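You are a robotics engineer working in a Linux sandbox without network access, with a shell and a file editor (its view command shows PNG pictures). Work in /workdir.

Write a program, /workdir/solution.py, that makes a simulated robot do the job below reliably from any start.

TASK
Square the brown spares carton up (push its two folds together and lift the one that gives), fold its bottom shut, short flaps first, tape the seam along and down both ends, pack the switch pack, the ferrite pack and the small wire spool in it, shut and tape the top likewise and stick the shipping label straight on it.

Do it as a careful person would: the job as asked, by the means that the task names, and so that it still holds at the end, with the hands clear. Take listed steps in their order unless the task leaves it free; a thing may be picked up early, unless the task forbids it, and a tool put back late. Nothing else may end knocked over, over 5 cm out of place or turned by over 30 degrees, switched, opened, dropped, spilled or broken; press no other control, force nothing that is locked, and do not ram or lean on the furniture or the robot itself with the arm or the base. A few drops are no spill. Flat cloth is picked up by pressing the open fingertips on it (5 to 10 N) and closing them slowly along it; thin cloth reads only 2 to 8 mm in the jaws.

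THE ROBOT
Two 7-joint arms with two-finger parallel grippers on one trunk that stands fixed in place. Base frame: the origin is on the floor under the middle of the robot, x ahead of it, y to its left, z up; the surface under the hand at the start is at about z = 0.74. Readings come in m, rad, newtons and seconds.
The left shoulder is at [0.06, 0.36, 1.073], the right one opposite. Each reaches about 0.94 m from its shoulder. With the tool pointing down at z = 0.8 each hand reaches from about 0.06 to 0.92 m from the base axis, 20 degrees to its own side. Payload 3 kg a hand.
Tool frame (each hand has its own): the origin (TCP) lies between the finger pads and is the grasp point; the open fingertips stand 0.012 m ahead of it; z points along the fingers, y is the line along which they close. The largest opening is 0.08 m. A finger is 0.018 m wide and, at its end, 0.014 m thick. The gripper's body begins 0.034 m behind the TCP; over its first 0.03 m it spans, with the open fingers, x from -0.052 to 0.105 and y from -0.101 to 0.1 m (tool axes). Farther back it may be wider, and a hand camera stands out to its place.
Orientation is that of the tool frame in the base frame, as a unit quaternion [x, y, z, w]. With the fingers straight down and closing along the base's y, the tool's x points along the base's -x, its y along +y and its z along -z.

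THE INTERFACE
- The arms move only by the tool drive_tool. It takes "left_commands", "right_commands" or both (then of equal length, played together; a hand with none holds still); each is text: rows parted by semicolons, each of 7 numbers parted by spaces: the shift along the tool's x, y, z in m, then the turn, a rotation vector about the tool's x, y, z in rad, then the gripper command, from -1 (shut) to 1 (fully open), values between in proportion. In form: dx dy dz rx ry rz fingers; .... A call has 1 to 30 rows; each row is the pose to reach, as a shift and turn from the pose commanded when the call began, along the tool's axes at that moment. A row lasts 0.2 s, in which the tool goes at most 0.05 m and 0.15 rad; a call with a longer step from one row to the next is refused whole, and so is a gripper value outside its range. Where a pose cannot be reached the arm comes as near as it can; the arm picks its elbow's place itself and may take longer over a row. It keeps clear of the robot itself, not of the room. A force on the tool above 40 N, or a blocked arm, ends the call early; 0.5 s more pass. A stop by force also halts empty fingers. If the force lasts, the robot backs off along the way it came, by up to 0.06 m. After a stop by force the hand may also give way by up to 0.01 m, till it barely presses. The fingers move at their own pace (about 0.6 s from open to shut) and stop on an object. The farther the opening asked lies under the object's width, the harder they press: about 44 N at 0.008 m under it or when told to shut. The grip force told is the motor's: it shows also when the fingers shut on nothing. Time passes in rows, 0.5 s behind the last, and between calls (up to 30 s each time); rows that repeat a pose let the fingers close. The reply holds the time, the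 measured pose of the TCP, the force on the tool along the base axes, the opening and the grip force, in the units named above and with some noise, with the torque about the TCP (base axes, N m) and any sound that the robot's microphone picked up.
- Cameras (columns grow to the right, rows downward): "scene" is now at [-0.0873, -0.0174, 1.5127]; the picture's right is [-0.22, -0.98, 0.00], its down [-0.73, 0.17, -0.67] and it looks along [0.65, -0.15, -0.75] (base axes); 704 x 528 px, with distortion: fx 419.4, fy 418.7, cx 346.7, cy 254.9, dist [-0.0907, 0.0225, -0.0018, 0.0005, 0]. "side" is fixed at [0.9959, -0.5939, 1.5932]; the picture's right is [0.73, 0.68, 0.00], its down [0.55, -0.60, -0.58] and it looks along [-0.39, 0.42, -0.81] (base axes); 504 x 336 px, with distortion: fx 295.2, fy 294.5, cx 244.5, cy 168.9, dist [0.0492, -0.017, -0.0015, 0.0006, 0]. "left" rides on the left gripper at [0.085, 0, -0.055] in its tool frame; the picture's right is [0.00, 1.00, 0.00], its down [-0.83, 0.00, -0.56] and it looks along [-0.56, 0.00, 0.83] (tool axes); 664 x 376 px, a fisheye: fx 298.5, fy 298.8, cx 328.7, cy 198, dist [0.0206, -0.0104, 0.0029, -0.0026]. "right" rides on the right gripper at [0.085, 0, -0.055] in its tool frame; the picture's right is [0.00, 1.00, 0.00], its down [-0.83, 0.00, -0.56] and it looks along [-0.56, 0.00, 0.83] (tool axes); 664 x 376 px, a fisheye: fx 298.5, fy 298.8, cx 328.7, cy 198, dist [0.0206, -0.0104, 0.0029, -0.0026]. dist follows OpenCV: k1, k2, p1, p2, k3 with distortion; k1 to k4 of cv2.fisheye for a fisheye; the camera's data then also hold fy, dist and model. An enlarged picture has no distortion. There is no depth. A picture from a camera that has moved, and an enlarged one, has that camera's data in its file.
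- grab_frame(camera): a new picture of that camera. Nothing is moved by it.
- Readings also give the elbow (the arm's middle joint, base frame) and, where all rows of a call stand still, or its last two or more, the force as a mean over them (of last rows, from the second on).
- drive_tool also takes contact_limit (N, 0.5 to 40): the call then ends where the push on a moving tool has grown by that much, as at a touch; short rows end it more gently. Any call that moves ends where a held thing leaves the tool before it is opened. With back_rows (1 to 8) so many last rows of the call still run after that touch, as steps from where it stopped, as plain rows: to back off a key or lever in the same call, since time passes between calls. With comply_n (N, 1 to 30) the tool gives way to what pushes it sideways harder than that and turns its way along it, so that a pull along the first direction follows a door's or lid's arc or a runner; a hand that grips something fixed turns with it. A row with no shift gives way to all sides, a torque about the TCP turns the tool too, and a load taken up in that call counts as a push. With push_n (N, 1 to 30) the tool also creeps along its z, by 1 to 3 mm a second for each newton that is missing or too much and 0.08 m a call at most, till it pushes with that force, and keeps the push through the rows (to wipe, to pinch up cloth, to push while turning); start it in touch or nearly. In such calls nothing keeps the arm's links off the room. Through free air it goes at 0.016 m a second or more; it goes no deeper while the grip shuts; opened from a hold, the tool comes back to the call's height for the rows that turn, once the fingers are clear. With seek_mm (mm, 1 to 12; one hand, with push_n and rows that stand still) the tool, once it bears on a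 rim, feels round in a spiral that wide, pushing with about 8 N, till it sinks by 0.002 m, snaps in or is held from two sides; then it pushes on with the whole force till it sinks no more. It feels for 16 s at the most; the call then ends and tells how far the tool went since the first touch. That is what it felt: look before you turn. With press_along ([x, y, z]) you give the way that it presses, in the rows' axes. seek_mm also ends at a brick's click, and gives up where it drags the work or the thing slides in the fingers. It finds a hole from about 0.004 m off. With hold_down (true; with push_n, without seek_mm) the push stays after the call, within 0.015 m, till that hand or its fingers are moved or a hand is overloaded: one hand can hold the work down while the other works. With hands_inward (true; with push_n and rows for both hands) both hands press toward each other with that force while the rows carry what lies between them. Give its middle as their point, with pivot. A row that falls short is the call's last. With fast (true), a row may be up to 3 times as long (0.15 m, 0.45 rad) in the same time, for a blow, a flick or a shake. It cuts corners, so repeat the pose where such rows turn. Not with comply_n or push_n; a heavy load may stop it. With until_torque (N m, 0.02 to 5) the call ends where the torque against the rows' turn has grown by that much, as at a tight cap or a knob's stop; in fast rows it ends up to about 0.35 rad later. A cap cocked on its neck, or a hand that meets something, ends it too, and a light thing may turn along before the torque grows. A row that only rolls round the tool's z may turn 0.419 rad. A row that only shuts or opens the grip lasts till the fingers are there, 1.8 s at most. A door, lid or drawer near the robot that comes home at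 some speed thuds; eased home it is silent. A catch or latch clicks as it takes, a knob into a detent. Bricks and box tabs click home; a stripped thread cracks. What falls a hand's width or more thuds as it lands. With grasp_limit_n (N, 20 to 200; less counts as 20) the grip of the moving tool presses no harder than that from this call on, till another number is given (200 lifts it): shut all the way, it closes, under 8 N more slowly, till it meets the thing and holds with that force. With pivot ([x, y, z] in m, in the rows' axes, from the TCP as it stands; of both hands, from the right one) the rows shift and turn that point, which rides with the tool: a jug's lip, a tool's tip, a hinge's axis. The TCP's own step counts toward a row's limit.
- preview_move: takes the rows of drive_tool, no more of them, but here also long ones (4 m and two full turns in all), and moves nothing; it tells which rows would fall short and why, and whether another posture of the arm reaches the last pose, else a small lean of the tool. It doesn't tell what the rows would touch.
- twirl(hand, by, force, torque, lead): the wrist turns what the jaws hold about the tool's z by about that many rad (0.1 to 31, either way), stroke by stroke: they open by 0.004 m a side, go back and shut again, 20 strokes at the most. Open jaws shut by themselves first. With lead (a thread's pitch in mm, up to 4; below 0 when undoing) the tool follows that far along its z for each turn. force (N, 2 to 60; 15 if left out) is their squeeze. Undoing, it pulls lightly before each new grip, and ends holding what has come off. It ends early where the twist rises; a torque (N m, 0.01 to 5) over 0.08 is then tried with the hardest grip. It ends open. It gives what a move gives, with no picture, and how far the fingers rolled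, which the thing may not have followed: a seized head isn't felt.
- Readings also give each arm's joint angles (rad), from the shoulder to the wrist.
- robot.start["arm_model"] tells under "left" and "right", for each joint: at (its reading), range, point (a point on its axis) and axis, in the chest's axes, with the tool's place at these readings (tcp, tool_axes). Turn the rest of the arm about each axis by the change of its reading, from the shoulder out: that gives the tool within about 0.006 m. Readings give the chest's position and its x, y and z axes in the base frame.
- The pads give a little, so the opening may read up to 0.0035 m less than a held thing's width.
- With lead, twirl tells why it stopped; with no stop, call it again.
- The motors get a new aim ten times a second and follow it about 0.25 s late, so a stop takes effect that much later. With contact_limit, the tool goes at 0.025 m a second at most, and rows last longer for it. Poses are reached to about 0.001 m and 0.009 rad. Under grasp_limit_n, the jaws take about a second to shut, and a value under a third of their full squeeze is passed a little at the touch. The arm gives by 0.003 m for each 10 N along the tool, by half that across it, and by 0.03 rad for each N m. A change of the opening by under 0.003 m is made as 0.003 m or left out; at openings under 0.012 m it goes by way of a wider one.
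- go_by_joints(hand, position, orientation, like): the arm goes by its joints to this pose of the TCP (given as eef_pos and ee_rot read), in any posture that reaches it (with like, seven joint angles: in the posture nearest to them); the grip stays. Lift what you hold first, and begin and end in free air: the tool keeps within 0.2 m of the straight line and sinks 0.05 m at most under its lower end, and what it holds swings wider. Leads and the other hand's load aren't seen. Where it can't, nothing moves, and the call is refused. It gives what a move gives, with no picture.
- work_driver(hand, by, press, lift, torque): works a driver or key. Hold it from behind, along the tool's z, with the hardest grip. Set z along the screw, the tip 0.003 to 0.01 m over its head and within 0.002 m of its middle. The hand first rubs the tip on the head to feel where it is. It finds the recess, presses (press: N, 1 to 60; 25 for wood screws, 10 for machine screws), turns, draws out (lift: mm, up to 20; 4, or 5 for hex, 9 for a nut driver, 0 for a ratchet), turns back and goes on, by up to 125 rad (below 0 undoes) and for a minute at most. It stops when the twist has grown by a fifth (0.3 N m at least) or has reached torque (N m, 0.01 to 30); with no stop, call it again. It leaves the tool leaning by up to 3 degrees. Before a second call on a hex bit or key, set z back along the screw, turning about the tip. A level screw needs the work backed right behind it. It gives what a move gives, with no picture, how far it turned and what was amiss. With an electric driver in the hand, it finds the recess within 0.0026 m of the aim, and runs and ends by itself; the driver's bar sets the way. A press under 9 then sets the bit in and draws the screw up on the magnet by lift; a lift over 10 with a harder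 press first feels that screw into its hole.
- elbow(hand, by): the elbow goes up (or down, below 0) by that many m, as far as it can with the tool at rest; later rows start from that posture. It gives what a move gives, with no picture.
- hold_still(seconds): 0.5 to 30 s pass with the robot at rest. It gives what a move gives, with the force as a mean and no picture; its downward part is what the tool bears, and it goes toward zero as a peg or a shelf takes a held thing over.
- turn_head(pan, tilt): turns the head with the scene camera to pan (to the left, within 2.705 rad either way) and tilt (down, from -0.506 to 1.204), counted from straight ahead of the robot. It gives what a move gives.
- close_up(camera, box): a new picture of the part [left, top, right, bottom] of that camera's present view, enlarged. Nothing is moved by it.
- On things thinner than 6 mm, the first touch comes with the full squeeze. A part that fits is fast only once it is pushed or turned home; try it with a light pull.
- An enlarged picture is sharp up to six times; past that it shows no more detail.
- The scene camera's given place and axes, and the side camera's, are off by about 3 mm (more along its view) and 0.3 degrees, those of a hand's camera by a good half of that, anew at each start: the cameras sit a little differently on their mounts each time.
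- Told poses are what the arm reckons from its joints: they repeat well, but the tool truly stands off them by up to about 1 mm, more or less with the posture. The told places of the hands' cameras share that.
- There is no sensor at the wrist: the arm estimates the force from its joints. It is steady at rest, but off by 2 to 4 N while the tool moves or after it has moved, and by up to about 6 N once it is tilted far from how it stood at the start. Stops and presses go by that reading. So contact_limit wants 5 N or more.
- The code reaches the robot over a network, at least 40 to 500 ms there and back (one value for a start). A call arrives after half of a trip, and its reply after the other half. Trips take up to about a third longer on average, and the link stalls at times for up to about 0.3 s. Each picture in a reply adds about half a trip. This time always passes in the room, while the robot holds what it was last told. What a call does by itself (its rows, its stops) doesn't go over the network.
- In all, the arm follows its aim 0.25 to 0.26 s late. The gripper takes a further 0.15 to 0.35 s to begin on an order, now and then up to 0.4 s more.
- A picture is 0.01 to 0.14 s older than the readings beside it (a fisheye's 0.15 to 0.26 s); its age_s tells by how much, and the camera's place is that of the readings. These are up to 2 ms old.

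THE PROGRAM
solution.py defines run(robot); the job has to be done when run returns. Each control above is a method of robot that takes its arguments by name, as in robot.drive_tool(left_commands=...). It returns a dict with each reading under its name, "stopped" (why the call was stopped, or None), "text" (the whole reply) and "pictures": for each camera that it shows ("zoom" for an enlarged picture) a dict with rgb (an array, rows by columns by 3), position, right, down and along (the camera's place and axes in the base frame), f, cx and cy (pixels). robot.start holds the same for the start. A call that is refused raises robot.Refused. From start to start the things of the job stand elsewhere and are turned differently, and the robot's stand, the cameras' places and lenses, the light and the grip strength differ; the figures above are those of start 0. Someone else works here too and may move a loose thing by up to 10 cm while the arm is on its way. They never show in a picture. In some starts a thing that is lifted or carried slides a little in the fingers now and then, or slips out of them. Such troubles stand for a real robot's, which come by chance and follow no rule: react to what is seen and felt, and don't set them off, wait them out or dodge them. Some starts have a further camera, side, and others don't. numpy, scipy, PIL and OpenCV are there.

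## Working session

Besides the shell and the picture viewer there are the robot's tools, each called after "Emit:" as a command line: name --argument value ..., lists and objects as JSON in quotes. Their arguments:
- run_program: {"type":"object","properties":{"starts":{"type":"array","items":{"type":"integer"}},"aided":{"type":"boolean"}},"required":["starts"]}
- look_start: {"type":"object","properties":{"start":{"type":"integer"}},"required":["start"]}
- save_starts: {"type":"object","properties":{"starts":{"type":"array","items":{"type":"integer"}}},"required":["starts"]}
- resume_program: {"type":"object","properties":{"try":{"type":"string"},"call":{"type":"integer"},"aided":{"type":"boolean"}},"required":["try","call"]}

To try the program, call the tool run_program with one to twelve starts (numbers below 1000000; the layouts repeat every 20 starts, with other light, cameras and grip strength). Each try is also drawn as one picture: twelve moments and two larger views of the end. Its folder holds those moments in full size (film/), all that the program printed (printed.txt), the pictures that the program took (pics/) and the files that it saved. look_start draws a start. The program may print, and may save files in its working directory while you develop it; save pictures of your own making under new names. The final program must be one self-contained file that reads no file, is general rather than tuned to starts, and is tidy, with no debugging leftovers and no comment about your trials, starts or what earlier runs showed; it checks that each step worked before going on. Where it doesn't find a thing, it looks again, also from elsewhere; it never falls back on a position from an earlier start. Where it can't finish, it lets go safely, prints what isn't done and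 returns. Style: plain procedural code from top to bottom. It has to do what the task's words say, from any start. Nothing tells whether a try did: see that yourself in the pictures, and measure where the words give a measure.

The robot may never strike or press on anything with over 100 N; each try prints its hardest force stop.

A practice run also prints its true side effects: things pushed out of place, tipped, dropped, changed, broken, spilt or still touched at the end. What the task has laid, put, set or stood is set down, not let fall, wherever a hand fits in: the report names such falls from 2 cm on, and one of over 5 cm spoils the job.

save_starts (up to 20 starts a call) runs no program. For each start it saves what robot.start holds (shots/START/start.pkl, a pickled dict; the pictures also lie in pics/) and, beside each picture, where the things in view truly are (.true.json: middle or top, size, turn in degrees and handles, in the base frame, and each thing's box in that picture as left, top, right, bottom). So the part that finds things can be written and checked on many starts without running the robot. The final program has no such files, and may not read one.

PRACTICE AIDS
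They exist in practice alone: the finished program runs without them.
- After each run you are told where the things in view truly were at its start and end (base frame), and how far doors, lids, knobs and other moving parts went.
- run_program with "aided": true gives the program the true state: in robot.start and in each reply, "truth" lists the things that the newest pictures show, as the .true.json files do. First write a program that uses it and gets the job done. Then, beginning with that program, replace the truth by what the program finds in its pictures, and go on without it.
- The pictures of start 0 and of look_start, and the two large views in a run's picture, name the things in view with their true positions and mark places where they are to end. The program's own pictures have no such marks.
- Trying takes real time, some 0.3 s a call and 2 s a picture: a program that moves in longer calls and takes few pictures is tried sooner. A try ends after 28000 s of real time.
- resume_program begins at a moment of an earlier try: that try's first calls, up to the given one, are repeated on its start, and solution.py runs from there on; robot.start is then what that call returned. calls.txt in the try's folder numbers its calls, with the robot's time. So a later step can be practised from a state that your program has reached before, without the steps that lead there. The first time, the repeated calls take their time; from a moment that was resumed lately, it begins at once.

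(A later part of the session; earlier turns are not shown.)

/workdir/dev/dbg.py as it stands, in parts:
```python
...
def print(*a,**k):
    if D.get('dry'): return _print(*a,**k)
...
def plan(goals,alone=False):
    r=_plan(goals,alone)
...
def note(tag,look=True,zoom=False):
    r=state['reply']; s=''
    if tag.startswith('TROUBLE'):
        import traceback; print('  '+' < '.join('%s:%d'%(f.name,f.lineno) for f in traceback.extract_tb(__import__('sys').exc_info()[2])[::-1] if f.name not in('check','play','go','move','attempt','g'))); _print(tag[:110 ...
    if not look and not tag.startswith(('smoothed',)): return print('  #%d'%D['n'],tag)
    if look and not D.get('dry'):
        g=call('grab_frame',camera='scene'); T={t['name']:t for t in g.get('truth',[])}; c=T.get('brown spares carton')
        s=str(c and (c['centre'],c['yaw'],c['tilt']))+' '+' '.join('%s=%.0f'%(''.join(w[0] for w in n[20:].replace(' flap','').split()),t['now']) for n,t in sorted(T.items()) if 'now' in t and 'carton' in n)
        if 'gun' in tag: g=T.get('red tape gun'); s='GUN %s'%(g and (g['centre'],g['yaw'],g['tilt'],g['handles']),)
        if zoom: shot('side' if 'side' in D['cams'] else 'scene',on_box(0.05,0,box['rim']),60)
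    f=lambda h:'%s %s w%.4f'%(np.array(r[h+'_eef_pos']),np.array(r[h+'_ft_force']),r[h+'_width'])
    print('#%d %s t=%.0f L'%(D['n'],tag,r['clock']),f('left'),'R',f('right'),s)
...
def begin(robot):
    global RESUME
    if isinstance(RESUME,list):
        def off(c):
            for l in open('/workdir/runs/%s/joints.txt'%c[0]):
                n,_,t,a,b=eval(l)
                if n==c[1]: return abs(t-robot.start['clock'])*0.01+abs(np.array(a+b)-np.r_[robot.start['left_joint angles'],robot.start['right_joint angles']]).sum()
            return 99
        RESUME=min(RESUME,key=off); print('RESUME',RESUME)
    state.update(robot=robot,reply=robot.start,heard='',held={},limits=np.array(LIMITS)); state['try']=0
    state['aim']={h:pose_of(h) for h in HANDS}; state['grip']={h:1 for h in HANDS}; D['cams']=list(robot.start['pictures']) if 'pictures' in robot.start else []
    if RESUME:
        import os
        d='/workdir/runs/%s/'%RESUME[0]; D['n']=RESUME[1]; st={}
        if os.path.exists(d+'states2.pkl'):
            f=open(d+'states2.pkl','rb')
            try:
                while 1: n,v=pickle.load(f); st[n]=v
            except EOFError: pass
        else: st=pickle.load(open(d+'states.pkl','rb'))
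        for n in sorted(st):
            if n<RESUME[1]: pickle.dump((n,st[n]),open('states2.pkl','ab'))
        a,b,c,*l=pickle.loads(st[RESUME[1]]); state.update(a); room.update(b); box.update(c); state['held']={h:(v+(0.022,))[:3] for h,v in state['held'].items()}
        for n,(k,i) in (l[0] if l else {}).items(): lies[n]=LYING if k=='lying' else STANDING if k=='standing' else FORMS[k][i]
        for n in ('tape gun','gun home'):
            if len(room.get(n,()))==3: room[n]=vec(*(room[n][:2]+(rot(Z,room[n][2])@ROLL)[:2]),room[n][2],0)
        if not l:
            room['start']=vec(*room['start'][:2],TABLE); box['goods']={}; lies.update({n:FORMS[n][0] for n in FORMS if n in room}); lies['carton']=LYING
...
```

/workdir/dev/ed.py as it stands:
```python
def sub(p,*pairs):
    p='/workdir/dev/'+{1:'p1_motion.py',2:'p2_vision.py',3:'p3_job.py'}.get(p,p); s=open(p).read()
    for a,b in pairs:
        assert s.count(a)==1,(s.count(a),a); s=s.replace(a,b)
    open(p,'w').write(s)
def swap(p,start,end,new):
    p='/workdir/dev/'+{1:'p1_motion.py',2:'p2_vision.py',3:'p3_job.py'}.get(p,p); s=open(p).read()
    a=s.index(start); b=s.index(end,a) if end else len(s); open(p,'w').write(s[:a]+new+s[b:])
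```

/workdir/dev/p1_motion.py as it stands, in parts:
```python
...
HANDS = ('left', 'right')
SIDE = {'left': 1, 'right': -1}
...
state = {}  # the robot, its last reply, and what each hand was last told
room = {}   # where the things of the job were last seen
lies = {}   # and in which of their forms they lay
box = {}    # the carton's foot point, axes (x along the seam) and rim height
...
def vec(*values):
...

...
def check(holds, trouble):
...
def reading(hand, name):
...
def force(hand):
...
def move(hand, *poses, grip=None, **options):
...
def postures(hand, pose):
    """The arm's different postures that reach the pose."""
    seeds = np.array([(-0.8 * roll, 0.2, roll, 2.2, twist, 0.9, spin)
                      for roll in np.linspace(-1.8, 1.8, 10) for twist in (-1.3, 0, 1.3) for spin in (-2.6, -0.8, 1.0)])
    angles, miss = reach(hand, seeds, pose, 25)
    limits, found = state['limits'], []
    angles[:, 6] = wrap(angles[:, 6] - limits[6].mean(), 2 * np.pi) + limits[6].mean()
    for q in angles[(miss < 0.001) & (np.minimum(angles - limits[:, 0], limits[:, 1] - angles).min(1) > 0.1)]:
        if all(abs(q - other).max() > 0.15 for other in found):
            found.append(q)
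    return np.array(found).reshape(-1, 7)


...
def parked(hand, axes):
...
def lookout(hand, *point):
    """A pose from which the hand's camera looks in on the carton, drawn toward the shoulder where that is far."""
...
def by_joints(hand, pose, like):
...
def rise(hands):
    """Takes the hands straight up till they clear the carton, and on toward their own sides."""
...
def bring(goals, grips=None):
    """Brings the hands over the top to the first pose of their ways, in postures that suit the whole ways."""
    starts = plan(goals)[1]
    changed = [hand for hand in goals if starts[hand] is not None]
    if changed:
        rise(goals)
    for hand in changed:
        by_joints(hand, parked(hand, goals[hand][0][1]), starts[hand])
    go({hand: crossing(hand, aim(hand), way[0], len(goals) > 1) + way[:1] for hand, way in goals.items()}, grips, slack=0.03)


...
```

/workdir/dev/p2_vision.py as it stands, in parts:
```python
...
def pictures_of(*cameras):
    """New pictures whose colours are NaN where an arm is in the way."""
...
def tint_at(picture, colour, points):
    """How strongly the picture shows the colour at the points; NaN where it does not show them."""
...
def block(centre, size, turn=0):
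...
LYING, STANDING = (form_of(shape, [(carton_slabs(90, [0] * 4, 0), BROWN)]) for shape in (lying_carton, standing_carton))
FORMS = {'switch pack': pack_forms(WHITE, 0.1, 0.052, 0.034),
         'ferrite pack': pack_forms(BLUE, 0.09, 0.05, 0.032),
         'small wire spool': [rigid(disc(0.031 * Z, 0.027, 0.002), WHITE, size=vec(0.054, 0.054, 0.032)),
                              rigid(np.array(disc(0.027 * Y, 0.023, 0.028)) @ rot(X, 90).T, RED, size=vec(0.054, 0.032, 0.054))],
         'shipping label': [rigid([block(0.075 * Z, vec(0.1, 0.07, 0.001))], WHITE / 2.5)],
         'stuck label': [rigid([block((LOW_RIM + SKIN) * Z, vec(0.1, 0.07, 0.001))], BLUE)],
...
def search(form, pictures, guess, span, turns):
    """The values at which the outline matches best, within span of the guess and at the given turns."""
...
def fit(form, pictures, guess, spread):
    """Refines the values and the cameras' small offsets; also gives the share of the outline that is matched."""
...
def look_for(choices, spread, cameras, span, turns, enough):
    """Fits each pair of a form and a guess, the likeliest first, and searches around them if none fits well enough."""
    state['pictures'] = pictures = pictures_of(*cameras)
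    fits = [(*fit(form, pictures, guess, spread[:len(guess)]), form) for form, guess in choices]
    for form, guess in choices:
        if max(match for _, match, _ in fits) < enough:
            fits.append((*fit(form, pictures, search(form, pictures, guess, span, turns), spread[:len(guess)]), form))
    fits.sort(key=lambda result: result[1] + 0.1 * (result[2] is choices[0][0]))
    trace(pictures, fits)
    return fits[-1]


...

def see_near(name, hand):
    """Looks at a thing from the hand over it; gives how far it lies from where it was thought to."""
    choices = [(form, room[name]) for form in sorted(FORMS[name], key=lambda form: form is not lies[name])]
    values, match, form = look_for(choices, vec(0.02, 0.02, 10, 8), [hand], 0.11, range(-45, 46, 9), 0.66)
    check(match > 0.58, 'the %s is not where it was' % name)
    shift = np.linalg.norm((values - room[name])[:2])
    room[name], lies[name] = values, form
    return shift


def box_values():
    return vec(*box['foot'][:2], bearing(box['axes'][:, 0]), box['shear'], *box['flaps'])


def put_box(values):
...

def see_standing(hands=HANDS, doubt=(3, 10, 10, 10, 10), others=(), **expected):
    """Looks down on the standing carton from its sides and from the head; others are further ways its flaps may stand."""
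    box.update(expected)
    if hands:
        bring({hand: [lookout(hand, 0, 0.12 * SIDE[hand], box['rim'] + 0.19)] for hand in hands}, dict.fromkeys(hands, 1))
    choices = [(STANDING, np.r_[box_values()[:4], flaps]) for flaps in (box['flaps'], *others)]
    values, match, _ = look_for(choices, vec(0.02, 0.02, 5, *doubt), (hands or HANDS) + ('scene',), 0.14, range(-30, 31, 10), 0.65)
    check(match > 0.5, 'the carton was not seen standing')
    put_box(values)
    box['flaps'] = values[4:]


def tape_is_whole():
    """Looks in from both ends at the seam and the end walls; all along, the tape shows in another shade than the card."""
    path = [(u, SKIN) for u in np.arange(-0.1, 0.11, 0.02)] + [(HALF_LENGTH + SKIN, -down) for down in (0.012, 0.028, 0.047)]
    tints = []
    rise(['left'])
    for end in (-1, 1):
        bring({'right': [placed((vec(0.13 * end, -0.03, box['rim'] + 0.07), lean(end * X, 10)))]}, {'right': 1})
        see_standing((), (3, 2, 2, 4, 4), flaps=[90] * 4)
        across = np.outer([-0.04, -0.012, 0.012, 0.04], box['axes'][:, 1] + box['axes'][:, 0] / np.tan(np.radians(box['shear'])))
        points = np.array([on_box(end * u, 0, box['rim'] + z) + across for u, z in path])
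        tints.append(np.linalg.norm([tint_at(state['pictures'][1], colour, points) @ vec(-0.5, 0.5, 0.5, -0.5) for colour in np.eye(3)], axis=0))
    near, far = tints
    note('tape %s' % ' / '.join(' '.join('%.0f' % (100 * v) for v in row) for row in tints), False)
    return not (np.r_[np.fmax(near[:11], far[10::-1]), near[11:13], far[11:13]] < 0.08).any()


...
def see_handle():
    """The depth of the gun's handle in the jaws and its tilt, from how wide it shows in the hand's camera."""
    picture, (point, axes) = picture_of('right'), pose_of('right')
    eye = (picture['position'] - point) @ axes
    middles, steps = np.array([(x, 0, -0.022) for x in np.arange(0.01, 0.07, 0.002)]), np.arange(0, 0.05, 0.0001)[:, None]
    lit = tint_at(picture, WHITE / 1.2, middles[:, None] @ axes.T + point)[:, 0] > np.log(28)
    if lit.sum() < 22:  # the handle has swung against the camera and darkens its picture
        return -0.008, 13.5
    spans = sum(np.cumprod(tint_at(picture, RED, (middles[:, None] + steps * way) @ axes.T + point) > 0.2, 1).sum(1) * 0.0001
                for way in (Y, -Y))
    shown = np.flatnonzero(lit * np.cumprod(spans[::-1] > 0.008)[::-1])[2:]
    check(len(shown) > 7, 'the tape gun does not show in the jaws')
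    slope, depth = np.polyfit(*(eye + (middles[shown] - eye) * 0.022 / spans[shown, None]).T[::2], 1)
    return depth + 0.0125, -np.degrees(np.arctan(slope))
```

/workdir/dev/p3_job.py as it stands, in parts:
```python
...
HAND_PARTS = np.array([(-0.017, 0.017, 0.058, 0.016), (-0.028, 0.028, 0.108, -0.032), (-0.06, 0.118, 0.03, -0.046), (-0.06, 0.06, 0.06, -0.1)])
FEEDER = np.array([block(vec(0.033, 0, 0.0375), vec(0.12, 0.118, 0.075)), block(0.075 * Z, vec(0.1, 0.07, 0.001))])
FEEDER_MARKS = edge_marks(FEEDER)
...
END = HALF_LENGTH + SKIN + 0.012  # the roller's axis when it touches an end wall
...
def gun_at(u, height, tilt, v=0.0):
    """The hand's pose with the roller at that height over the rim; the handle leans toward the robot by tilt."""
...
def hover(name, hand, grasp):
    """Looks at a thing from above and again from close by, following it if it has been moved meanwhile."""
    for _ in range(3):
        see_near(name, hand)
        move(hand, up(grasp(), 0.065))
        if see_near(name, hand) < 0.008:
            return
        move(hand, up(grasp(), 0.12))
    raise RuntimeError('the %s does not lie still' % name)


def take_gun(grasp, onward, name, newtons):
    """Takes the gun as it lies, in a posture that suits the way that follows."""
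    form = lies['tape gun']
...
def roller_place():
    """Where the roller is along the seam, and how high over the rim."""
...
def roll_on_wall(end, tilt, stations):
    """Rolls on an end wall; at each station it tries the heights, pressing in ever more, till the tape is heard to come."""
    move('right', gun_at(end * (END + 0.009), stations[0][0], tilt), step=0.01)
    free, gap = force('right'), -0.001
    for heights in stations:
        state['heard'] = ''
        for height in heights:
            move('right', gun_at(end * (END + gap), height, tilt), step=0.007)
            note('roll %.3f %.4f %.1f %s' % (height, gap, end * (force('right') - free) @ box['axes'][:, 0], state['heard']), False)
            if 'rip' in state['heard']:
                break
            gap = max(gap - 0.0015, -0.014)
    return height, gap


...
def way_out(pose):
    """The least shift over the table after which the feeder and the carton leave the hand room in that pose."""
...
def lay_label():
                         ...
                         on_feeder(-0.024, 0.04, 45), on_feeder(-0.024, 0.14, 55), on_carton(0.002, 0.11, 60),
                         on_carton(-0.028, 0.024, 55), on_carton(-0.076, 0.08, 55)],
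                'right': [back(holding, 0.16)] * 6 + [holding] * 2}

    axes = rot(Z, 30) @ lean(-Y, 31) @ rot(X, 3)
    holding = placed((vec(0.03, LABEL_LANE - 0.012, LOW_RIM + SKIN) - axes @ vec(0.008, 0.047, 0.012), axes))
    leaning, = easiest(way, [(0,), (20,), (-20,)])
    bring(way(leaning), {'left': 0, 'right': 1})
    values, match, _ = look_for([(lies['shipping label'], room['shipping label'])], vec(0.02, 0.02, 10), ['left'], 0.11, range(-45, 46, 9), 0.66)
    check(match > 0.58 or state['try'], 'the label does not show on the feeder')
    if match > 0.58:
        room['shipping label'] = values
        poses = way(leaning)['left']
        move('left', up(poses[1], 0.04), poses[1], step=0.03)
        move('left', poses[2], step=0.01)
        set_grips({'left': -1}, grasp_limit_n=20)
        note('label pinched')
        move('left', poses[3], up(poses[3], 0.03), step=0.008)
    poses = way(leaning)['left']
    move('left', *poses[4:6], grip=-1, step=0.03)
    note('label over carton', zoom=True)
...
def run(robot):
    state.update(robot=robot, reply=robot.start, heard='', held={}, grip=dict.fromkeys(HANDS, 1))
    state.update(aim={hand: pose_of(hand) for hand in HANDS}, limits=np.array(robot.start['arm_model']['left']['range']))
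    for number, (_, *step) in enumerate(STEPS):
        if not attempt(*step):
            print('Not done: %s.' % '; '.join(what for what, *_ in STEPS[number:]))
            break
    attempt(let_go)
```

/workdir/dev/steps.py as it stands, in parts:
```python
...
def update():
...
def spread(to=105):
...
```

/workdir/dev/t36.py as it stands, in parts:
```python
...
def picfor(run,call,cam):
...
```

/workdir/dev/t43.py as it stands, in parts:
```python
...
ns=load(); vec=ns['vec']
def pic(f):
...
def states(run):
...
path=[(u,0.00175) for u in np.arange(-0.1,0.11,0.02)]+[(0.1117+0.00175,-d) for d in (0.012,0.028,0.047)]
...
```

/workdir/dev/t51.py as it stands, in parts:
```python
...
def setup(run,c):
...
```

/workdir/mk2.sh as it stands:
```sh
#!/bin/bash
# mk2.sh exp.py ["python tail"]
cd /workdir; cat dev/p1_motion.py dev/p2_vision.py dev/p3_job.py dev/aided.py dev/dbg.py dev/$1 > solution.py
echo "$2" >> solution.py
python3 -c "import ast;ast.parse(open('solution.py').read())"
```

```bash
cd /workdir; for r in runs/087_* runs/085_*; do echo -n "$(basename $r): "; grep -h -E " roll | cut " $r/log.txt | awk '{ if ($2=="roll") {h=$3*1000; g=$4*1000; printf "%d/%.1f:%.0f%s ", h,g,$5,($7=="rip"||$7=="rip,"?"r":($7==""?"":"?"$7))} else {printf "c%s%s ",$3,($5==""?"":"s\n      ")} }' | sed -E 's/-43\/[^ ]* //g' | cut -c1-230; echo; done 2>/dev/null | grep -v '^ *$' | head -70
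```

```text
087_start100: -28/-7.0:4r -10/-7.0:3r -10/-1.0:4r -26/-1.0:3r -32/-1.0:4 -36/-2.5:6 -39/-4.0:5r c46 c42s
       -28/-7.0:5r -10/-7.0:5r -10/-1.0:3r -26/-1.0:4r -32/-1.0:5 -36/-2.5:6r c46 c42s
087_start101: -28/-8.5:4r -10/-8.5:5r -10/-1.0:6r -26/-1.0:6r -32/-1.0:5 -36/-2.5:5r c46 c42s
       -28/-10.0:6r -10/-10.0:5r -10/-1.0:5r -26/-1.0:5r -32/-1.0:4r c46s
       c42s
       c38s
087_start103: -28/-8.5:3 -28/-10.0:3r -10/-10.0:2 -10/-11.5:3r -10/-1.0:1 -10/-2.5:3 -10/-4.0:4r -26/-4.0:4r -32/-4.0:3 -36/-5.5:4 -39/-7.0:5r c46 c42s
       -28/-10.0:3r -10/-10.0:3r -10/-1.0:4r -26/-1.0:4r -32/-1.0:4 -36/-2.5:5r c46 c42s
087_start104: -28/-8.5:5r -10/-8.5:4r -10/-1.0:6 -10/-2.5:7 -10/-4.0:8 -10/-5.5:6 -10/-7.0:6 -10/-8.5:7 -10/-10.0:6 -10/-11.5:8 -10/-13.0:8 -26/-14.0:7 -26/-14.0:6 -26/-14.0:6 -32/-14.0:7 -36/-14.0:6 -39/-14.0:8 -42/-14.0:6 -45/-14.0:7 -48/-14.
       -28/-8.5:4r -10/-8.5:5r -10/-1.0:6r -26/-1.0:5r -32/-1.0:4 -36/-2.5:8 -39/-4.0:8r c46 c42s
087_start106: -28/-7.0:4r -10/-7.0:4r -10/-1.0:6r -26/-1.0:6r -32/-1.0:6 -36/-2.5:6 -39/-4.0:6r c46 c42s
087_start107: -28/-7.0:2r -10/-7.0:6r -10/-1.0:1 -10/-2.5:3r -26/-2.5:5r -32/-2.5:2 -36/-4.0:5 -39/-5.5:6 -42/-7.0:6r c46 c42 c38s
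       -28/-7.0:2r -10/-7.0:2 -10/-8.5:2r -10/-1.0:-0 -10/-2.5:1 -10/-4.0:5r -26/-4.0:5r -32/-4.0:5 -36/-5.5:7r c46 c42s
087_start108: -28/-5.5:5r -10/-5.5:5r -10/-1.0:0 -10/-2.5:2 -10/-4.0:4r -26/-4.0:4r -32/-4.0:5 -36/-5.5:6 -39/-7.0:5r c46 c42s
       -28/-5.5:4r -10/-5.5:4r -10/-1.0:-1 -10/-2.5:1r -26/-2.5:2 -26/-4.0:4r -32/-4.0:3 -36/-5.5:4r c46 c42s
087_start110: -28/-5.5:5r -10/-5.5:4r -10/-1.0:4 -10/-2.5:7r -26/-2.5:5r -32/-2.5:5 -36/-4.0:6 -39/-5.5:5r c46 c42 c38s
       -28/-7.0:4r -10/-7.0:4r -10/-1.0:4r -26/-1.0:3r -32/-1.0:3 -36/-2.5:5r c46 c42s
087_start113: -28/-5.5:5 -28/-7.0:7 -28/-8.5:7 -10/-10.0:7r -10/-1.0:2 -10/-2.5:4r -26/-2.5:4r -32/-2.5:4 -36/-4.0:6 -39/-5.5:7r c46 c42s
       -28/-7.0:5 -28/-8.5:7 -28/-10.0:6 -10/-11.5:6r -10/-1.0:-0 -10/-2.5:2 -10/-4.0:4r -26/-4.0:4r -32/-4.0:5 -36/-5.5:6r c46 c42s
087_start115: -28/-7.0:3 -28/-8.5:4 -28/-10.0:5 -10/-11.5:6r -10/-1.0:7r -26/-1.0:7r -32/-1.0:4 -36/-2.5:5 -39/-4.0:5r c46 c42s
       c38s
       -28/-8.5:4r -10/-8.5:7r -10/-1.0:9r -26/-1.0:7r -32/-1.0:5 -36/-2.5:8r c46 c42s
087_start118: -28/-1.0:3 -28/-2.5:4r -10/-2.5:4 -10/-4.0:5r -10/-1.0:0 -10/-2.5:0 -10/-4.0:2 -10/-5.5:4r -26/-5.5:13 -26/-7.0:14 -26/-8.5:14 -32/-10.0:13 -36/-11.5:14 -39/-13.0:1 -42/-14.0:0 -45/-14.0:0 -48/-14.0:0 c46 c42 c38 c34 c30 -28/-4.0:
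       -28/-4.0:3 -28/-5.5:4 -28/-7.0:5 -10/-8.5:5r -10/-1.0:0 -10/-2.5:3r -26/-2.5:4r -32/-2.5:4 -36/-4.0:6 -39/-5.5:7r c46 c42s
087_start119: -28/-5.5:4 -28/-7.0:4r -10/-7.0:3 -10/-8.5:5r -10/-1.0:-2 -10/-2.5:-2 -10/-4.0:-0 -10/-5.5:1 -10/-7.0:3r -26/-7.0:4r -32/-7.0:4 -36/-8.5:2r c46 c42s
       -28/-5.5:5r -10/-5.5:4r -10/-1.0:0 -10/-2.5:1 -10/-4.0:5r -26/-4.0:4r -32/-4.0:4 -36/-5.5:4r c46 c42s
085_start80: -41/-1.0:3 -41/-2.5:5r -28/-2.5:3 -28/-4.0:4 -28/-5.5:5 -10/-7.0:5r -10/-1.0:-0 -10/-2.5:1 -10/-4.0:4r -26/-4.0:3r -36/-4.0:3 -39/-5.5:5r c46 c42 c38s
       -41/-1.0:1 -41/-2.5:3 -41/-4.0:5r -28/-4.0:4 -28/-5.5:4 -28/-7.0:5 -10/-8.5:6r -10/-1.0:2 -10/-2.5:4 -10/-4.0:6r -26/-4.0:6r -36/-4.0:6r c46 c42s
085_start81: -41/-1.0:1 -41/-2.5:3 -41/-4.0:4 -41/-5.5:5 -41/-7.0:5r -28/-7.0:5 -28/-8.5:5 -28/-10.0:7 -10/-11.5:6r -10/-1.0:0 -10/-2.5:0 -10/-4.0:0 -10/-5.5:2 -10/-7.0:3 -10/-8.5:4r -26/-8.5:2r -36/-8.5:2 -39/-10.0:4r c46 c42s
085_start82: -41/-1.0:1 -41/-2.5:3 -41/-4.0:4 -41/-5.5:4r -28/-5.5:4r -10/-5.5:2r -10/-1.0:3 -10/-2.5:6r -26/-2.5:5r -36/-2.5:4 -39/-4.0:6r c46 c42s
       -41/-1.0:1 -41/-2.5:2 -41/-4.0:3 -41/-5.5:5r -28/-5.5:3r -10/-5.5:3r -10/-1.0:3 -10/-2.5:5r -26/-2.5:4r -36/-2.5:4 -39/-4.0:7r c46 c42s
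085_start83: -41/-1.0:4 -41/-2.5:4 -41/-4.0:5r -28/-4.0:5r -10/-4.0:5r -10/-1.0:3 -10/-2.5:6r -26/-2.5:4r -36/-2.5:4 -39/-4.0:7 -42/-5.5:7r c46 c42s
       -41/-1.0:3 -41/-2.5:4 -41/-4.0:5r -28/-4.0:4r -10/-4.0:4r -10/-1.0:2 -10/-2.5:4r -26/-2.5:4r -36/-2.5:4 -39/-4.0:5r c46s
       c42s
       -41/-1.0:2 -41/-2.5:3 -41/-4.0:5r -28/-4.0:4r -10/-4.0:4r -10/-1.0:2 -10/-2.5:1 -10/-4.0:4 -10/-5.5:4r -26/-5.5:6r -36/-5.5:4 -39/-7.0:7r c46 c42s
       -41/-1.0:4 -41/-2.5:4 -41/-4.0:6r -28/-4.0:4r -10/-4.0:4r -10/-1.0:-0 -10/-2.5:3r -26/-2.5:4r -36/-2.5:4 -39/-4.0:5 -42/-5.5:4r c46 c42 c38s
       -41/-1.0:1 -41/-2.5:3 -41/-4.0:5r -28/-4.0:2r -10/-4.0:3r -10/-1.0:1 -10/-2.5:2 -10/-4.0:6r -26/-4.0:5r -36/-4.0:6 -39/-5.5:8r c46 c42s
085_start86: 
085_start87: -41/-1.0:3r -28/-1.0:2 -28/-2.5:4r -10/-2.5:4 -10/-4.0:5r -10/-1.0:1 -10/-2.5:0 -10/-4.0:0 -10/-5.5:1 -10/-7.0:2 -10/-8.5:4 -10/-10.0:5r -26/-10.0:5r -36/-10.0:4r c46 c42s
085_start88: -41/-1.0:0 -41/-2.5:0r -28/-2.5:0 -28/-4.0:2 -28/-5.5:3 -10/-7.0:3 -10/-8.5:3 -10/-10.0:3r 
085_start89: -41/-1.0:1 -41/-2.5:2 -41/-4.0:3 -41/-5.5:4r -28/-5.5:5 -28/-7.0:5 -28/-8.5:5 -10/-10.0:5r -10/-1.0:1 -10/-2.5:1 -10/-4.0:4r -26/-4.0:4r -36/-4.0:4 -39/-5.5:5r c46 c42s
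       -41/-1.0:0 -41/-2.5:0 -41/-4.0:2 -41/-5.5:3 -41/-7.0:4r -28/-7.0:4r -10/-7.0:3r -10/-1.0:3 -10/-2.5:5r -26/-2.5:5r -36/-2.5:5 -39/-4.0:7r c46 c42s
085_start90: -41/-1.0:1 -41/-2.5:3 -41/-4.0:3r -28/-4.0:5r -10/-4.0:3r -10/-1.0:1 -10/-2.5:2 -10/-4.0:5r -26/-4.0:6r -36/-4.0:6r c46 c42s
       -41/-1.0:3 -41/-2.5:4 -41/-4.0:5r -28/-4.0:4r -10/-4.0:3 -10/-5.5:6r -10/-1.0:6r -26/-1.0:6r -36/-1.0:4r c46 c42 c38s
085_start93: -41/-1.0:-0 -41/-2.5:2 -41/-4.0:3 -41/-5.5:5 -41/-7.0:6r -28/-7.0:5 -28/-8.5:6 -28/-10.0:8 -10/-11.5:5r -10/-1.0:0 -10/-2.5:3 -10/-4.0:5r -26/-4.0:5r -36/-4.0:5 -39/-5.5:6 -42/-7.0:6r c46 c42 c38s
       -41/-1.0:2r -28/-1.0:1 -28/-2.5:2 -28/-4.0:4 -10/-5.5:5r -10/-1.0:2 -10/-2.5:3 -10/-4.0:6r -26/-4.0:4r -36/-4.0:5 -39/-5.5:6r c46 c42s
085_start96: -41/-1.0:2 -41/-2.5:4 -41/-4.0:3 -41/-5.5:3r -28/-5.5:4 -28/-7.0:4r -10/-7.0:4 -10/-8.5:6r -10/-1.0:0 -10/-2.5:1 -10/-4.0:1 -10/-5.5:4 -10/-7.0:5r -26/-7.0:2 -26/-8.5:3 -26/-10.0:3 -36/-11.5:3r c46 c42s
       -41/-1.0:1 -41/-2.5:3 -41/-4.0:4r -28/-4.0:3 -28/-5.5:4r -10/-5.5:2 -10/-7.0:3r -10/-1.0:1 -10/-2.5:1 -10/-4.0:4r -26/-4.0:2 -26/-5.5:3 -26/-7.0:3r -36/-7.0:3?snap, c46 c42s
085_start99: -41/-1.0:0 -41/-2.5:2 -41/-4.0:3 -41/-5.5:4r -28/-5.5:4r -10/-5.5:4r -10/-1.0:3 -10/-2.5:6r -26/-2.5:4r -36/-2.5:4 -39/-4.0:7r c46 c42s
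       -41/-1.0:0 -41/-2.5:2 -41/-4.0:3 -41/-5.5:4r -28/-5.5:4r -10/-5.5:4r -10/-1.0:4r -26/-1.0:4r -36/-1.0:4 -39/-2.5:6r c46 c42s
       -41/-1.0:1 -41/-2.5:2 -41/-4.0:3 -41/-5.5:4 -41/-7.0:6r -28/-7.0:5r -10/-7.0:5r -10/-1.0:4r -26/-1.0:4r -36/-1.0:3 -39/-2.5:5r c46 c42s
```

```bash
cd /workdir; grep -n -E "STEP|TROUBLE|see#.*(pack|label)|== draw|drawn|>>" runs/087_start106/log.txt | sed -n 8,80p | cut -c1-190
```

```text
55:   >>#141 ['heard: rip']
57:   >>#142 ['heard: rip']
58:   >>#146 ['heard: rip, rip, rip, rip']
59:   >>#147 ['heard: rip, rip']
61:   >>#149 ['heard: rip']
62:   >>#151 ['heard: rip']
64:   >>#152 ['heard: rip']
68:   >>#155 ['heard: rip']
71:   >>#157 ['heard: snap']
80:STEP 3 turning the carton over #178
86:STEP 4 packing the switch pack #204
87:  see#205 shipping label/0 s q0.93 (0.725 0.149) 1 ERR -16.5 -0.6 1.1 
88:  see#206 switch pack/0 s q1.00 (0.520 0.018) 146 ERR -3.6 3.2 0.9 [s0:0.25 s1:0.18]
89:  see#210 switch pack/0 r q1.00 (0.525 0.015) 145 ERR 0.8 0.4 0.2 [s1:0.87 s3:0.59]
90:  see#211 switch pack/0 r q1.00 (0.525 0.016) 145 ERR 0.7 0.5 0.2 [s1:0.87 s2:0.72]
91:  see#213 switch pack/0 r q1.00 (0.524 0.016) 145 ERR 0.0 0.7 0.2 [s1:0.91 s2:0.66]
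96:STEP 5 packing the ferrite pack #228
97:  see#229 ferrite pack/1 s q0.91 (0.649 0.097) 85 ERR 3.9 5.0 -0.5 [f0:0.71 f0:0.56]
98:  see#233 ferrite pack/1 l q1.00 (0.643 0.090) 85 ERR -1.5 -1.8 -0.0 [f0:0.82 f2:0.80]
99:== draw_clear ferrite pack #233 t=447
101:   >>#237 ['stopped in row 4 (left hand): the force on the tool passed its limit at 40 N (the readings are from after the stop); the commanded pose is now the measured one']
103:#238 TROUBLE a move ended early (stopped in row 4 (left hand): the force on the tool passed its limit at 40 N (the readings are from after the stop); the commanded pose is now the measur
108:  see#252 ferrite pack/2 s q0.92 (0.594 0.093) 85 ERR -52.5 0.6 -0.1 [f0:0.60 f1:0.60]
109:  see#256 ferrite pack/2 l q0.77 (0.646 0.097) 85 ERR -0.0 5.4 0.1 [f2:0.33 f0:0.32]
110:== draw_clear ferrite pack #256 t=490
113:#260 TROUBLE there is nothing under the fingers t=503 L [0.6488 0.0983 0.7913] [-1.  -1.  -0.1] w0.0160 R [ 0.4    -0.6001  1.1498] [ 3.  -1.7 -2. ] w0.0798 ([0.583, -0.346, 0.787], -170
118:  see#274 ferrite pack/2 s q0.93 (0.594 0.092) 85 ERR -52.2 0.4 -0.1 [f0:0.60 f1:0.60]
119:  see#278 ferrite pack/2 l q0.77 (0.646 0.097) 85 ERR -0.0 5.0 -0.1 [f2:0.33 f0:0.32]
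120:== draw_clear ferrite pack #278 t=536
123:#282 TROUBLE there is nothing under the fingers t=548 L [0.6488 0.0978 0.7916] [-0.7  0.1  1.9] w0.0160 R [ 0.4    -0.6004  1.1498] [ 1.4 -3.2 -2. ] w0.0798 ([0.583, -0.346, 0.787], -170
128:  see#296 ferrite pack/2 s q0.92 (0.594 0.093) 85 ERR -52.2 0.6 -0.1 [f0:0.63 f1:0.57]
129:  see#300 ferrite pack/2 l q0.77 (0.646 0.098) 85 ERR 0.4 5.7 -0.1 [f2:0.33 f0:0.32]
130:== draw_clear ferrite pack #300 t=579
133:#304 TROUBLE there is nothing under the fingers t=592 L [0.6495 0.0984 0.7916] [-0.5 -0.5  1.3] w0.0160 R [ 0.3998 -0.6003  1.1501] [ 1.5 -2.2 -0.8] w0.0798 ([0.583, -0.346, 0.787], -170
138:  see#318 ferrite pack/2 s q0.88 (0.594 0.093) 85 ERR -52.4 0.9 -0.5 [f0:0.66 f1:0.55]
139:  see#322 ferrite pack/2 l q0.77 (0.647 0.098) 85 ERR 0.8 5.8 -0.1 [f2:0.33 f0:0.32]
140:== draw_clear ferrite pack #322 t=622
143:#326 TROUBLE there is nothing under the fingers t=635 L [0.6496 0.0986 0.7913] [-0.4  1.2  2.2] w0.0155 R [ 0.3998 -0.6002  1.15  ] [ 1.2 -4.6 -2.2] w0.0798 ([0.583, -0.346, 0.787], -170
```

```bash
cd /workdir; cat > /tmp/e.py <<'EOF'
import sys; sys.path.insert(0,'dev')
from ed import *
sub(2,('''    """Fits each pair of a form and a guess, the likeliest first, and searches around them if none fits well enough."""
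    state['pictures'] = pictures = pictures_of(*cameras)
    fits = [(*fit(form, pictures, guess, spread[:len(guess)]), form) for form, guess in choices]
    for form, guess in choices:
        if max(match for _, match, _ in fits) < enough:
            fits.append((*fit(form, pictures, search(form, pictures, guess, span, turns), spread[:len(guess)]), form))
''','''    """Fits each pair of a form and a guess, the likeliest first, and searches around them if none fits well enough."""
    state['pictures'] = pictures = pictures_of(*cameras)
    fits = [(*fit(form, pictures, guess, spread[:len(guess)]), form) for form, guess in choices]
    for sought, around in choices:
        if max(match for _, match, _ in fits) < enough:
            place = search(sought, pictures, around, span, turns)[:3]
            fits += [(*fit(form, pictures, np.r_[place, guess[3:]], spread[:len(guess)]), form) for form, guess in choices]
'''))
swap(2,'def see_near(','def box_values','''def glimpse(name, hand, span=0.11):
    """Looks for a thing from the hand over it; tells whether it shows within span of where it was."""
    choices = [(form, room[name]) for form in sorted(FORMS[name], key=lambda form: form is not lies[name])]
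    values, match, form = look_for(choices, vec(0.02, 0.02, 10, 8), [hand], span, range(-45, 46, 9), 0.66)
    if match > 0.58:
        room[name], lies[name] = values, form
    return match > 0.58


def see_near(name, hand):
    """Looks at a thing from the hand over it; gives how far it lies from where it was thought to."""
    before = room[name]
    check(glimpse(name, hand), 'the %s is not where it was' % name)
    return np.linalg.norm((room[name] - before)[:2])


''')
swap(2,'def see_standing(','def tape_is_whole','''def fit_standing(cameras, doubt, others=()):
    """Takes the standing carton's place, shear and flaps from new pictures; others are further ways its flaps may stand."""
    choices = [(STANDING, np.r_[box_values()[:4], flaps]) for flaps in (box['flaps'], *others)]
    values, match, _ = look_for(choices, vec(0.02, 0.02, 5, *doubt), cameras, 0.14, range(-30, 31, 10), 0.65)
    check(match > 0.5, 'the carton was not seen standing')
    put_box(values)
    box['flaps'] = values[4:]


def see_standing(hands=HANDS, doubt=(3, 10, 10, 10, 10), others=(), **expected):
    """Looks down on the standing carton from its sides and from the head."""
    box.update(expected)
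    bring({hand: [lookout(hand, 0, 0.12 * SIDE[hand], box['rim'] + 0.19)] for hand in hands}, dict.fromkeys(hands, 1))
    fit_standing(hands + ('scene',), doubt, others)


''')
sub(2,('''    tints = []
    rise(['left'])
''','''    tints, box['flaps'] = [], [90] * 4
    rise(['left'])
'''),("        see_standing((), (3, 2, 2, 4, 4), flaps=[90] * 4)\n","        fit_standing(['right'], (3, 2, 2, 4, 4))\n"),
("tint_at(state['pictures'][1], colour","tint_at(state['pictures'][0], colour"),
("np.flatnonzero(lit * np.cumprod(spans[::-1] > 0.008)[::-1])[2:]","np.flatnonzero(lit * np.cumprod(((spans > 0.008) | ~lit)[::-1])[::-1])[2:]"))
sub(3,("FEEDER = np.array([block(vec(0.033, 0, 0.0375), vec(0.12, 0.118, 0.075)), block(0.075 * Z, vec(0.1, 0.07, 0.001))])","FEEDER = np.array([block(vec(0.033, 0, 0.0375), vec(0.12, 0.118, 0.075)), block(0.066 * Z, vec(0.1, 0.07, 0.001))])"),
('''    see_near(name, hand)
    by = way_out(''','''    see_near(name, hand)
    if np.linalg.norm((room[name] - room['shipping label'])[:2]) < 0.15:
        glimpse('shipping label', hand, 0.016)
    by = way_out('''),
('''    values, match, _ = look_for([(lies['shipping label'], room['shipping label'])], vec(0.02, 0.02, 10), ['left'], 0.11, range(-45, 46, 9), 0.66)
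    check(match > 0.58 or state['try'], 'the label does not show on the feeder')
    if match > 0.58:
        room['shipping label'] = values
''','''    waiting = glimpse('shipping label', 'left')
    check(waiting or state['try'], 'the label does not show on the feeder')
    if waiting:
'''),
('''    free, gap = force('right'), -0.001
    for heights in stations:
        state['heard'] = ''
''','''    note('roll free', False)
    gap = -0.001
    for heights in stations:
        state['heard'] = ''
        if end < 0 and heights is not stations[0]:  # on the way down a pressed roller may jam
            move('right', *[gun_at(-END - gap - 0.005, height, tilt) for height in (roller_place()[1], heights[0])], step=0.007)
'''),
("end * (force('right') - free) @","end * (force('right') - D['free']) @"),
("heard='', held={},","heard='', held={}, shunned=[],"))
sub(1,("        if all(abs(q - other).max() > 0.15 for other in found):","        if all(abs(q - other).max() > 0.15 for other in found) and all(abs(q - other).max() > 0.3 for other in state['shunned']):"),
('''    starts = plan(goals)[1]
    changed = [hand for hand in goals if starts[hand] is not None]
    if changed:
        rise(goals)
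    for hand in changed:
        by_joints(hand, parked(hand, goals[hand][0][1]), starts[hand])
''','''    for _ in range(3):
        starts = {hand: like for hand, like in plan(goals)[1].items() if like is not None}
        if starts:
            rise(goals)
        for hand, like in starts.items():
            by_joints(hand, parked(hand, goals[hand][0][1]), like)
        missed = [like for hand, like in starts.items() if abs(reading(hand, 'joint angles') - like).max() > 0.3]
        state['shunned'] += missed
        if not missed:
            break
'''))
sub('dbg.py',("heard='',held={},limits","heard='',held={},shunned=[],limits"),("    r=state['reply']; s=''\n","    r=state['reply']; s=''\n    if tag=='roll free': D['free']=force('right'); return\n"))
EOF
python3 /tmp/e.py; cd dev; cat t43.py | head -40; cat > t52.py <<'EOF'
from t51 import *
import time
run='087_start106'
for c,name,hand in ((233,'ferrite pack','left'),(256,'ferrite pack','left'),(211,'switch pack','right')):
    setup(run,c-1); st=states(run); s,room,box,l=pickle.loads(st[c-1])
    for n,(k,i) in l.items():
        if k in ns['FORMS']: ns['lies'][n]=ns['FORMS'][k][i]
    ns['picture_of']=lambda cam: dict(pic(picfor(run,c,0)),name=cam)
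    ns['trace']=lambda P,f: print('   ',[(ns['form_name'](x[2]),round(x[1],2),x[0].round(3).tolist()) for x in f[-1:-3:-1]])
    t=time.time(); print(ns['glimpse'](name,hand), ns['glimpse']('shipping label',hand,0.016),time.time()-t)
    if 'ferr' in name:
      for turn in (0,180):
        for lea in (0,15): print(turn,lea,ns['way_out'](ns['grasp_of'](name,turn,lea))*1000)
run='087_start103'; setup(run,366); ns['picture_of']=lambda cam: dict(pic(picfor(run,367,0)),name=cam); print(ns['see_handle']())
EOF
OMP_NUM_THREADS=1 python3 t52.py
```

```text
from t36 import *
import re,json,pickle
from dry2 import load
ns=load(); vec=ns['vec']
def pic(f):
    j=json.load(open(f[:-4]+'.json')); p={k:np.array(v) if isinstance(v,list) else v for k,v in j.items()}; p['rgb']=cv2.imread(f)[:,:,::-1]
    p['log']=np.log(cv2.GaussianBlur(p['rgb'].astype(np.float32),(0,0),0.7)+8); return p
def states(run):
    f=open('/workdir/runs/%s/states2.pkl'%run,'rb'); st={}
    try:
        while 1: n,v=pickle.load(f); st[n]=v
    except EOFError: pass
    return st
path=[(u,0.00175) for u in np.arange(-0.1,0.11,0.02)]+[(0.1117+0.00175,-d) for d in (0.012,0.028,0.047)]
if __name__=='__main__':
  for d in sorted(glob.glob('/workdir/runs/085_*')):
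    run=os.path.basename(d); L=open(d+'/log.txt').read().split('\n'); st=states(run)
    for i,l in enumerate(L):
        if re.match(r'  #\d+ tape [-0-9n]',l):
            sees=[int(re.match(r'  see#(\d+)',x).group(1)) for x in L[:i] if x.startswith('  see#')][-2:]; out=[]
            for end,c in zip((-1,1),sees):
                box=pickle.loads(st[c+1] if c+1 in st else st[c])[2]; p=pic(picfor(run,c-1,0)); A=box['axes']
                def diff(vs):
                    across=np.outer(vs,A[:,1]+A[:,0]/np.tan(np.radians(box['shear'])))
                    P=np.array([box['foot']+A@vec(end*u,0,box['rim']+z)+across for u,z in path])
                    return np.linalg.norm([ns['tint_at'](p,c,P)@vec(-.5,.5,.5,-.5) for c in np.eye(3)],axis=0)
                out.append((diff([-.04,-.012,.012,.04]),diff([-.06,-.04,.04,.06])))
            (a,na),(b,nb)=out; m=np.r_[np.fmax(a[:11],b[10::-1]),a[11:],b[11:]]; n=np.r_[np.fmax(na[:11],nb[10::-1]),na[11:],nb[11:]]
            print(run[-2:],' '.join('%2.0f'%(100*v) for v in m),' | null',' '.join('%.0f'%(100*v) for v in n))
    [(('ferrite pack', 1), np.float64(1.0), [0.643, 0.09, 84.986]), (('ferrite pack', 0), np.float64(0.82), [0.644, 0.097, 84.802])]
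    [(('shipping label', 0), np.float64(0.95), [0.74, 0.148, -0.34])]
True True 0.05769848823547363
0 0 [0. 0. 0.]
0 15 [-10.   0.   0.]
180 0 [0. 0. 0.]
180 15 [0. 0. 0.]
    [(('ferrite pack', 1), np.float64(1.0), [0.644, 0.089, 85.106]), (('ferrite pack', 2), np.float64(0.77), [0.646, 0.097, 85.077])]
    [(('shipping label', 0), np.float64(0.96), [0.739, 0.147, -0.459])]
True True 0.1177055835723877
0 0 [0. 0. 0.]
0 15 [-10.   0.   0.]
180 0 [0. 0. 0.]
180 15 [0. 0. 0.]
    [(('switch pack', 0), np.float64(1.0), [0.525, 0.016, 145.241]), (('switch pack', 1), np.float64(0.87), [0.525, 0.015, 145.262])]
    [(('shipping label', 0), np.float64(0.9), [0.741, 0.151, -0.009])]
True True 0.04955649375915527
(np.float64(-0.0042298774900161075), np.float64(14.484783159305636))
```

```bash
cd /workdir/dev; export OMP_NUM_THREADS=1; (TILT=13.5 python3 dry2.py 0 1 2 3 4 5 6 7 8 9 > /tmp/a.txt 2>&1 & TILT=13.5 python3 dry2.py 10 11 12 13 14 15 16 17 18 19 > /tmp/b.txt 2>&1; wait); cat /tmp/a.txt /tmp/b.txt | cut -c1-220
```

```text
CHECK there is nothing under the fingers
0 [0.625, -0.314] t=876  jumps 23 
     tape_is_w:missl=0.005
CHECK there is nothing under the fingers
1 [0.511, -0.291] t=895  jumps 27 
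     see_stand/b:l6=0.041
2 [0.657, -0.102] t=813  jumps 17 
     lay_tape:r4=0.086 roll:r4=0.092
CHECK there is nothing under the fingers
3 [0.474, -0.203] t=894 turn_over=2.9* jumps 28 
     turn_over/b:l5=0.072 turn_over:l5=0.044 see_stand/b:l5=0.057
4 [0.624, -0.135] t=846  jumps 23 
     lay_tape:r4=0.069 roll:r4=0.074 tape_is_w:missl=0.006
5 [0.666, -0.215] t=843  jumps 21 
     
6 [0.616, -0.208] t=858  jumps 24 
     see_stand/b:missl=0.003
CHECK there is nothing under the fingers
7 [0.522, -0.044] t=893  jumps 28 
     
8 [0.452, -0.062] t=873 turn_over=3.7** lay_label=0.8** jumps 28 
     lay_tape:r4=0.066 roll:r4=0.069 turn_over/b:l4=0.079 turn_over/b:l5=0.070 turn_over:l5=0.029
CHECK there is nothing under the fingers
9 [0.581, -0.181] t=903  jumps 28 
     
10 [0.666, -0.152] t=809  jumps 17 
     fold_long:gap=0.022 tape_is_w:missl=0.046
11 [0.528, -0.166] t=854  jumps 26 
     
12 [0.669, -0.155] t=826  jumps 19 
     
13 [0.628, -0.036] t=819  jumps 18 
     lay_tape:r4=0.066 roll:r4=0.072
14 [0.608, -0.108] t=854  jumps 25 
     
15 [0.619, -0.082] t=851  jumps 24 
     lay_tape:r4=0.074 roll:r4=0.079
16 [0.479, -0.062] t=867 turn_over=1.1* lay_label=0.8* jumps 28 
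     turn_over:l5=0.098
17 [0.622, -0.168] t=850  jumps 23 
     lay_tape:r4=0.091 roll:r4=0.095 tape_is_w:missl=0.019
CHECK there is nothing under the fingers
18 [0.586, -0.245] t=909  jumps 29 
     
CHECK there is nothing under the fingers
19 [0.476, -0.219] t=896 turn_over=2.5* jumps 28 
     stand_up:gap=0.017 turn_over/b:l5=0.082 turn_over:l5=0.052 see_stand/b:l5=0.073
```

```bash
cd /workdir; ./mk2.sh r1.py; cat sl.sh tr.sh
```

```text
#!/bin/bash
# sl.sh run [from] [n] : short log
grep -v "heard: rip'\]$\|heard: snap'\]$\|^  File\|^    [a-z~ ]\|^  ~\|^Trace\|^Trouble" /workdir/runs/$1/log.txt | sed -E 's/ L \[[^]]*\] \[[^]]*\] w[0-9.]+ R/ R/; s/ (bb|bt|bw|fb|ft|lb|lt|lw|rb|rt|rw)=-?[0-9]+//g; s/the commanded pose is now the measured one//; s/  +/ /g; s/\(the readings are from after the stop\)//' | tail -n +${2:-1} | head -${3:-80} | cut -c1-${4:-190}
#!/bin/bash
# tr.sh run [before] [width]: context of troubles
grep -v "heard: rip.*'\]$\|heard: snap'\]$\|^Trouble\| roll -\| cut " /workdir/runs/$1/log.txt | sed -E 's/ (bb|bt|bw|fb|ft|lb|lt|lw|rb|rt|rw)=-?[0-9]+//g; s/the commanded pose is now the measured one//; s/  +/ /g; s/\(the readings are from after the stop\)//; s/a move ended early//' | grep -B${2:-4} "TROUBLE" | cut -c1-${3:-230}
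```

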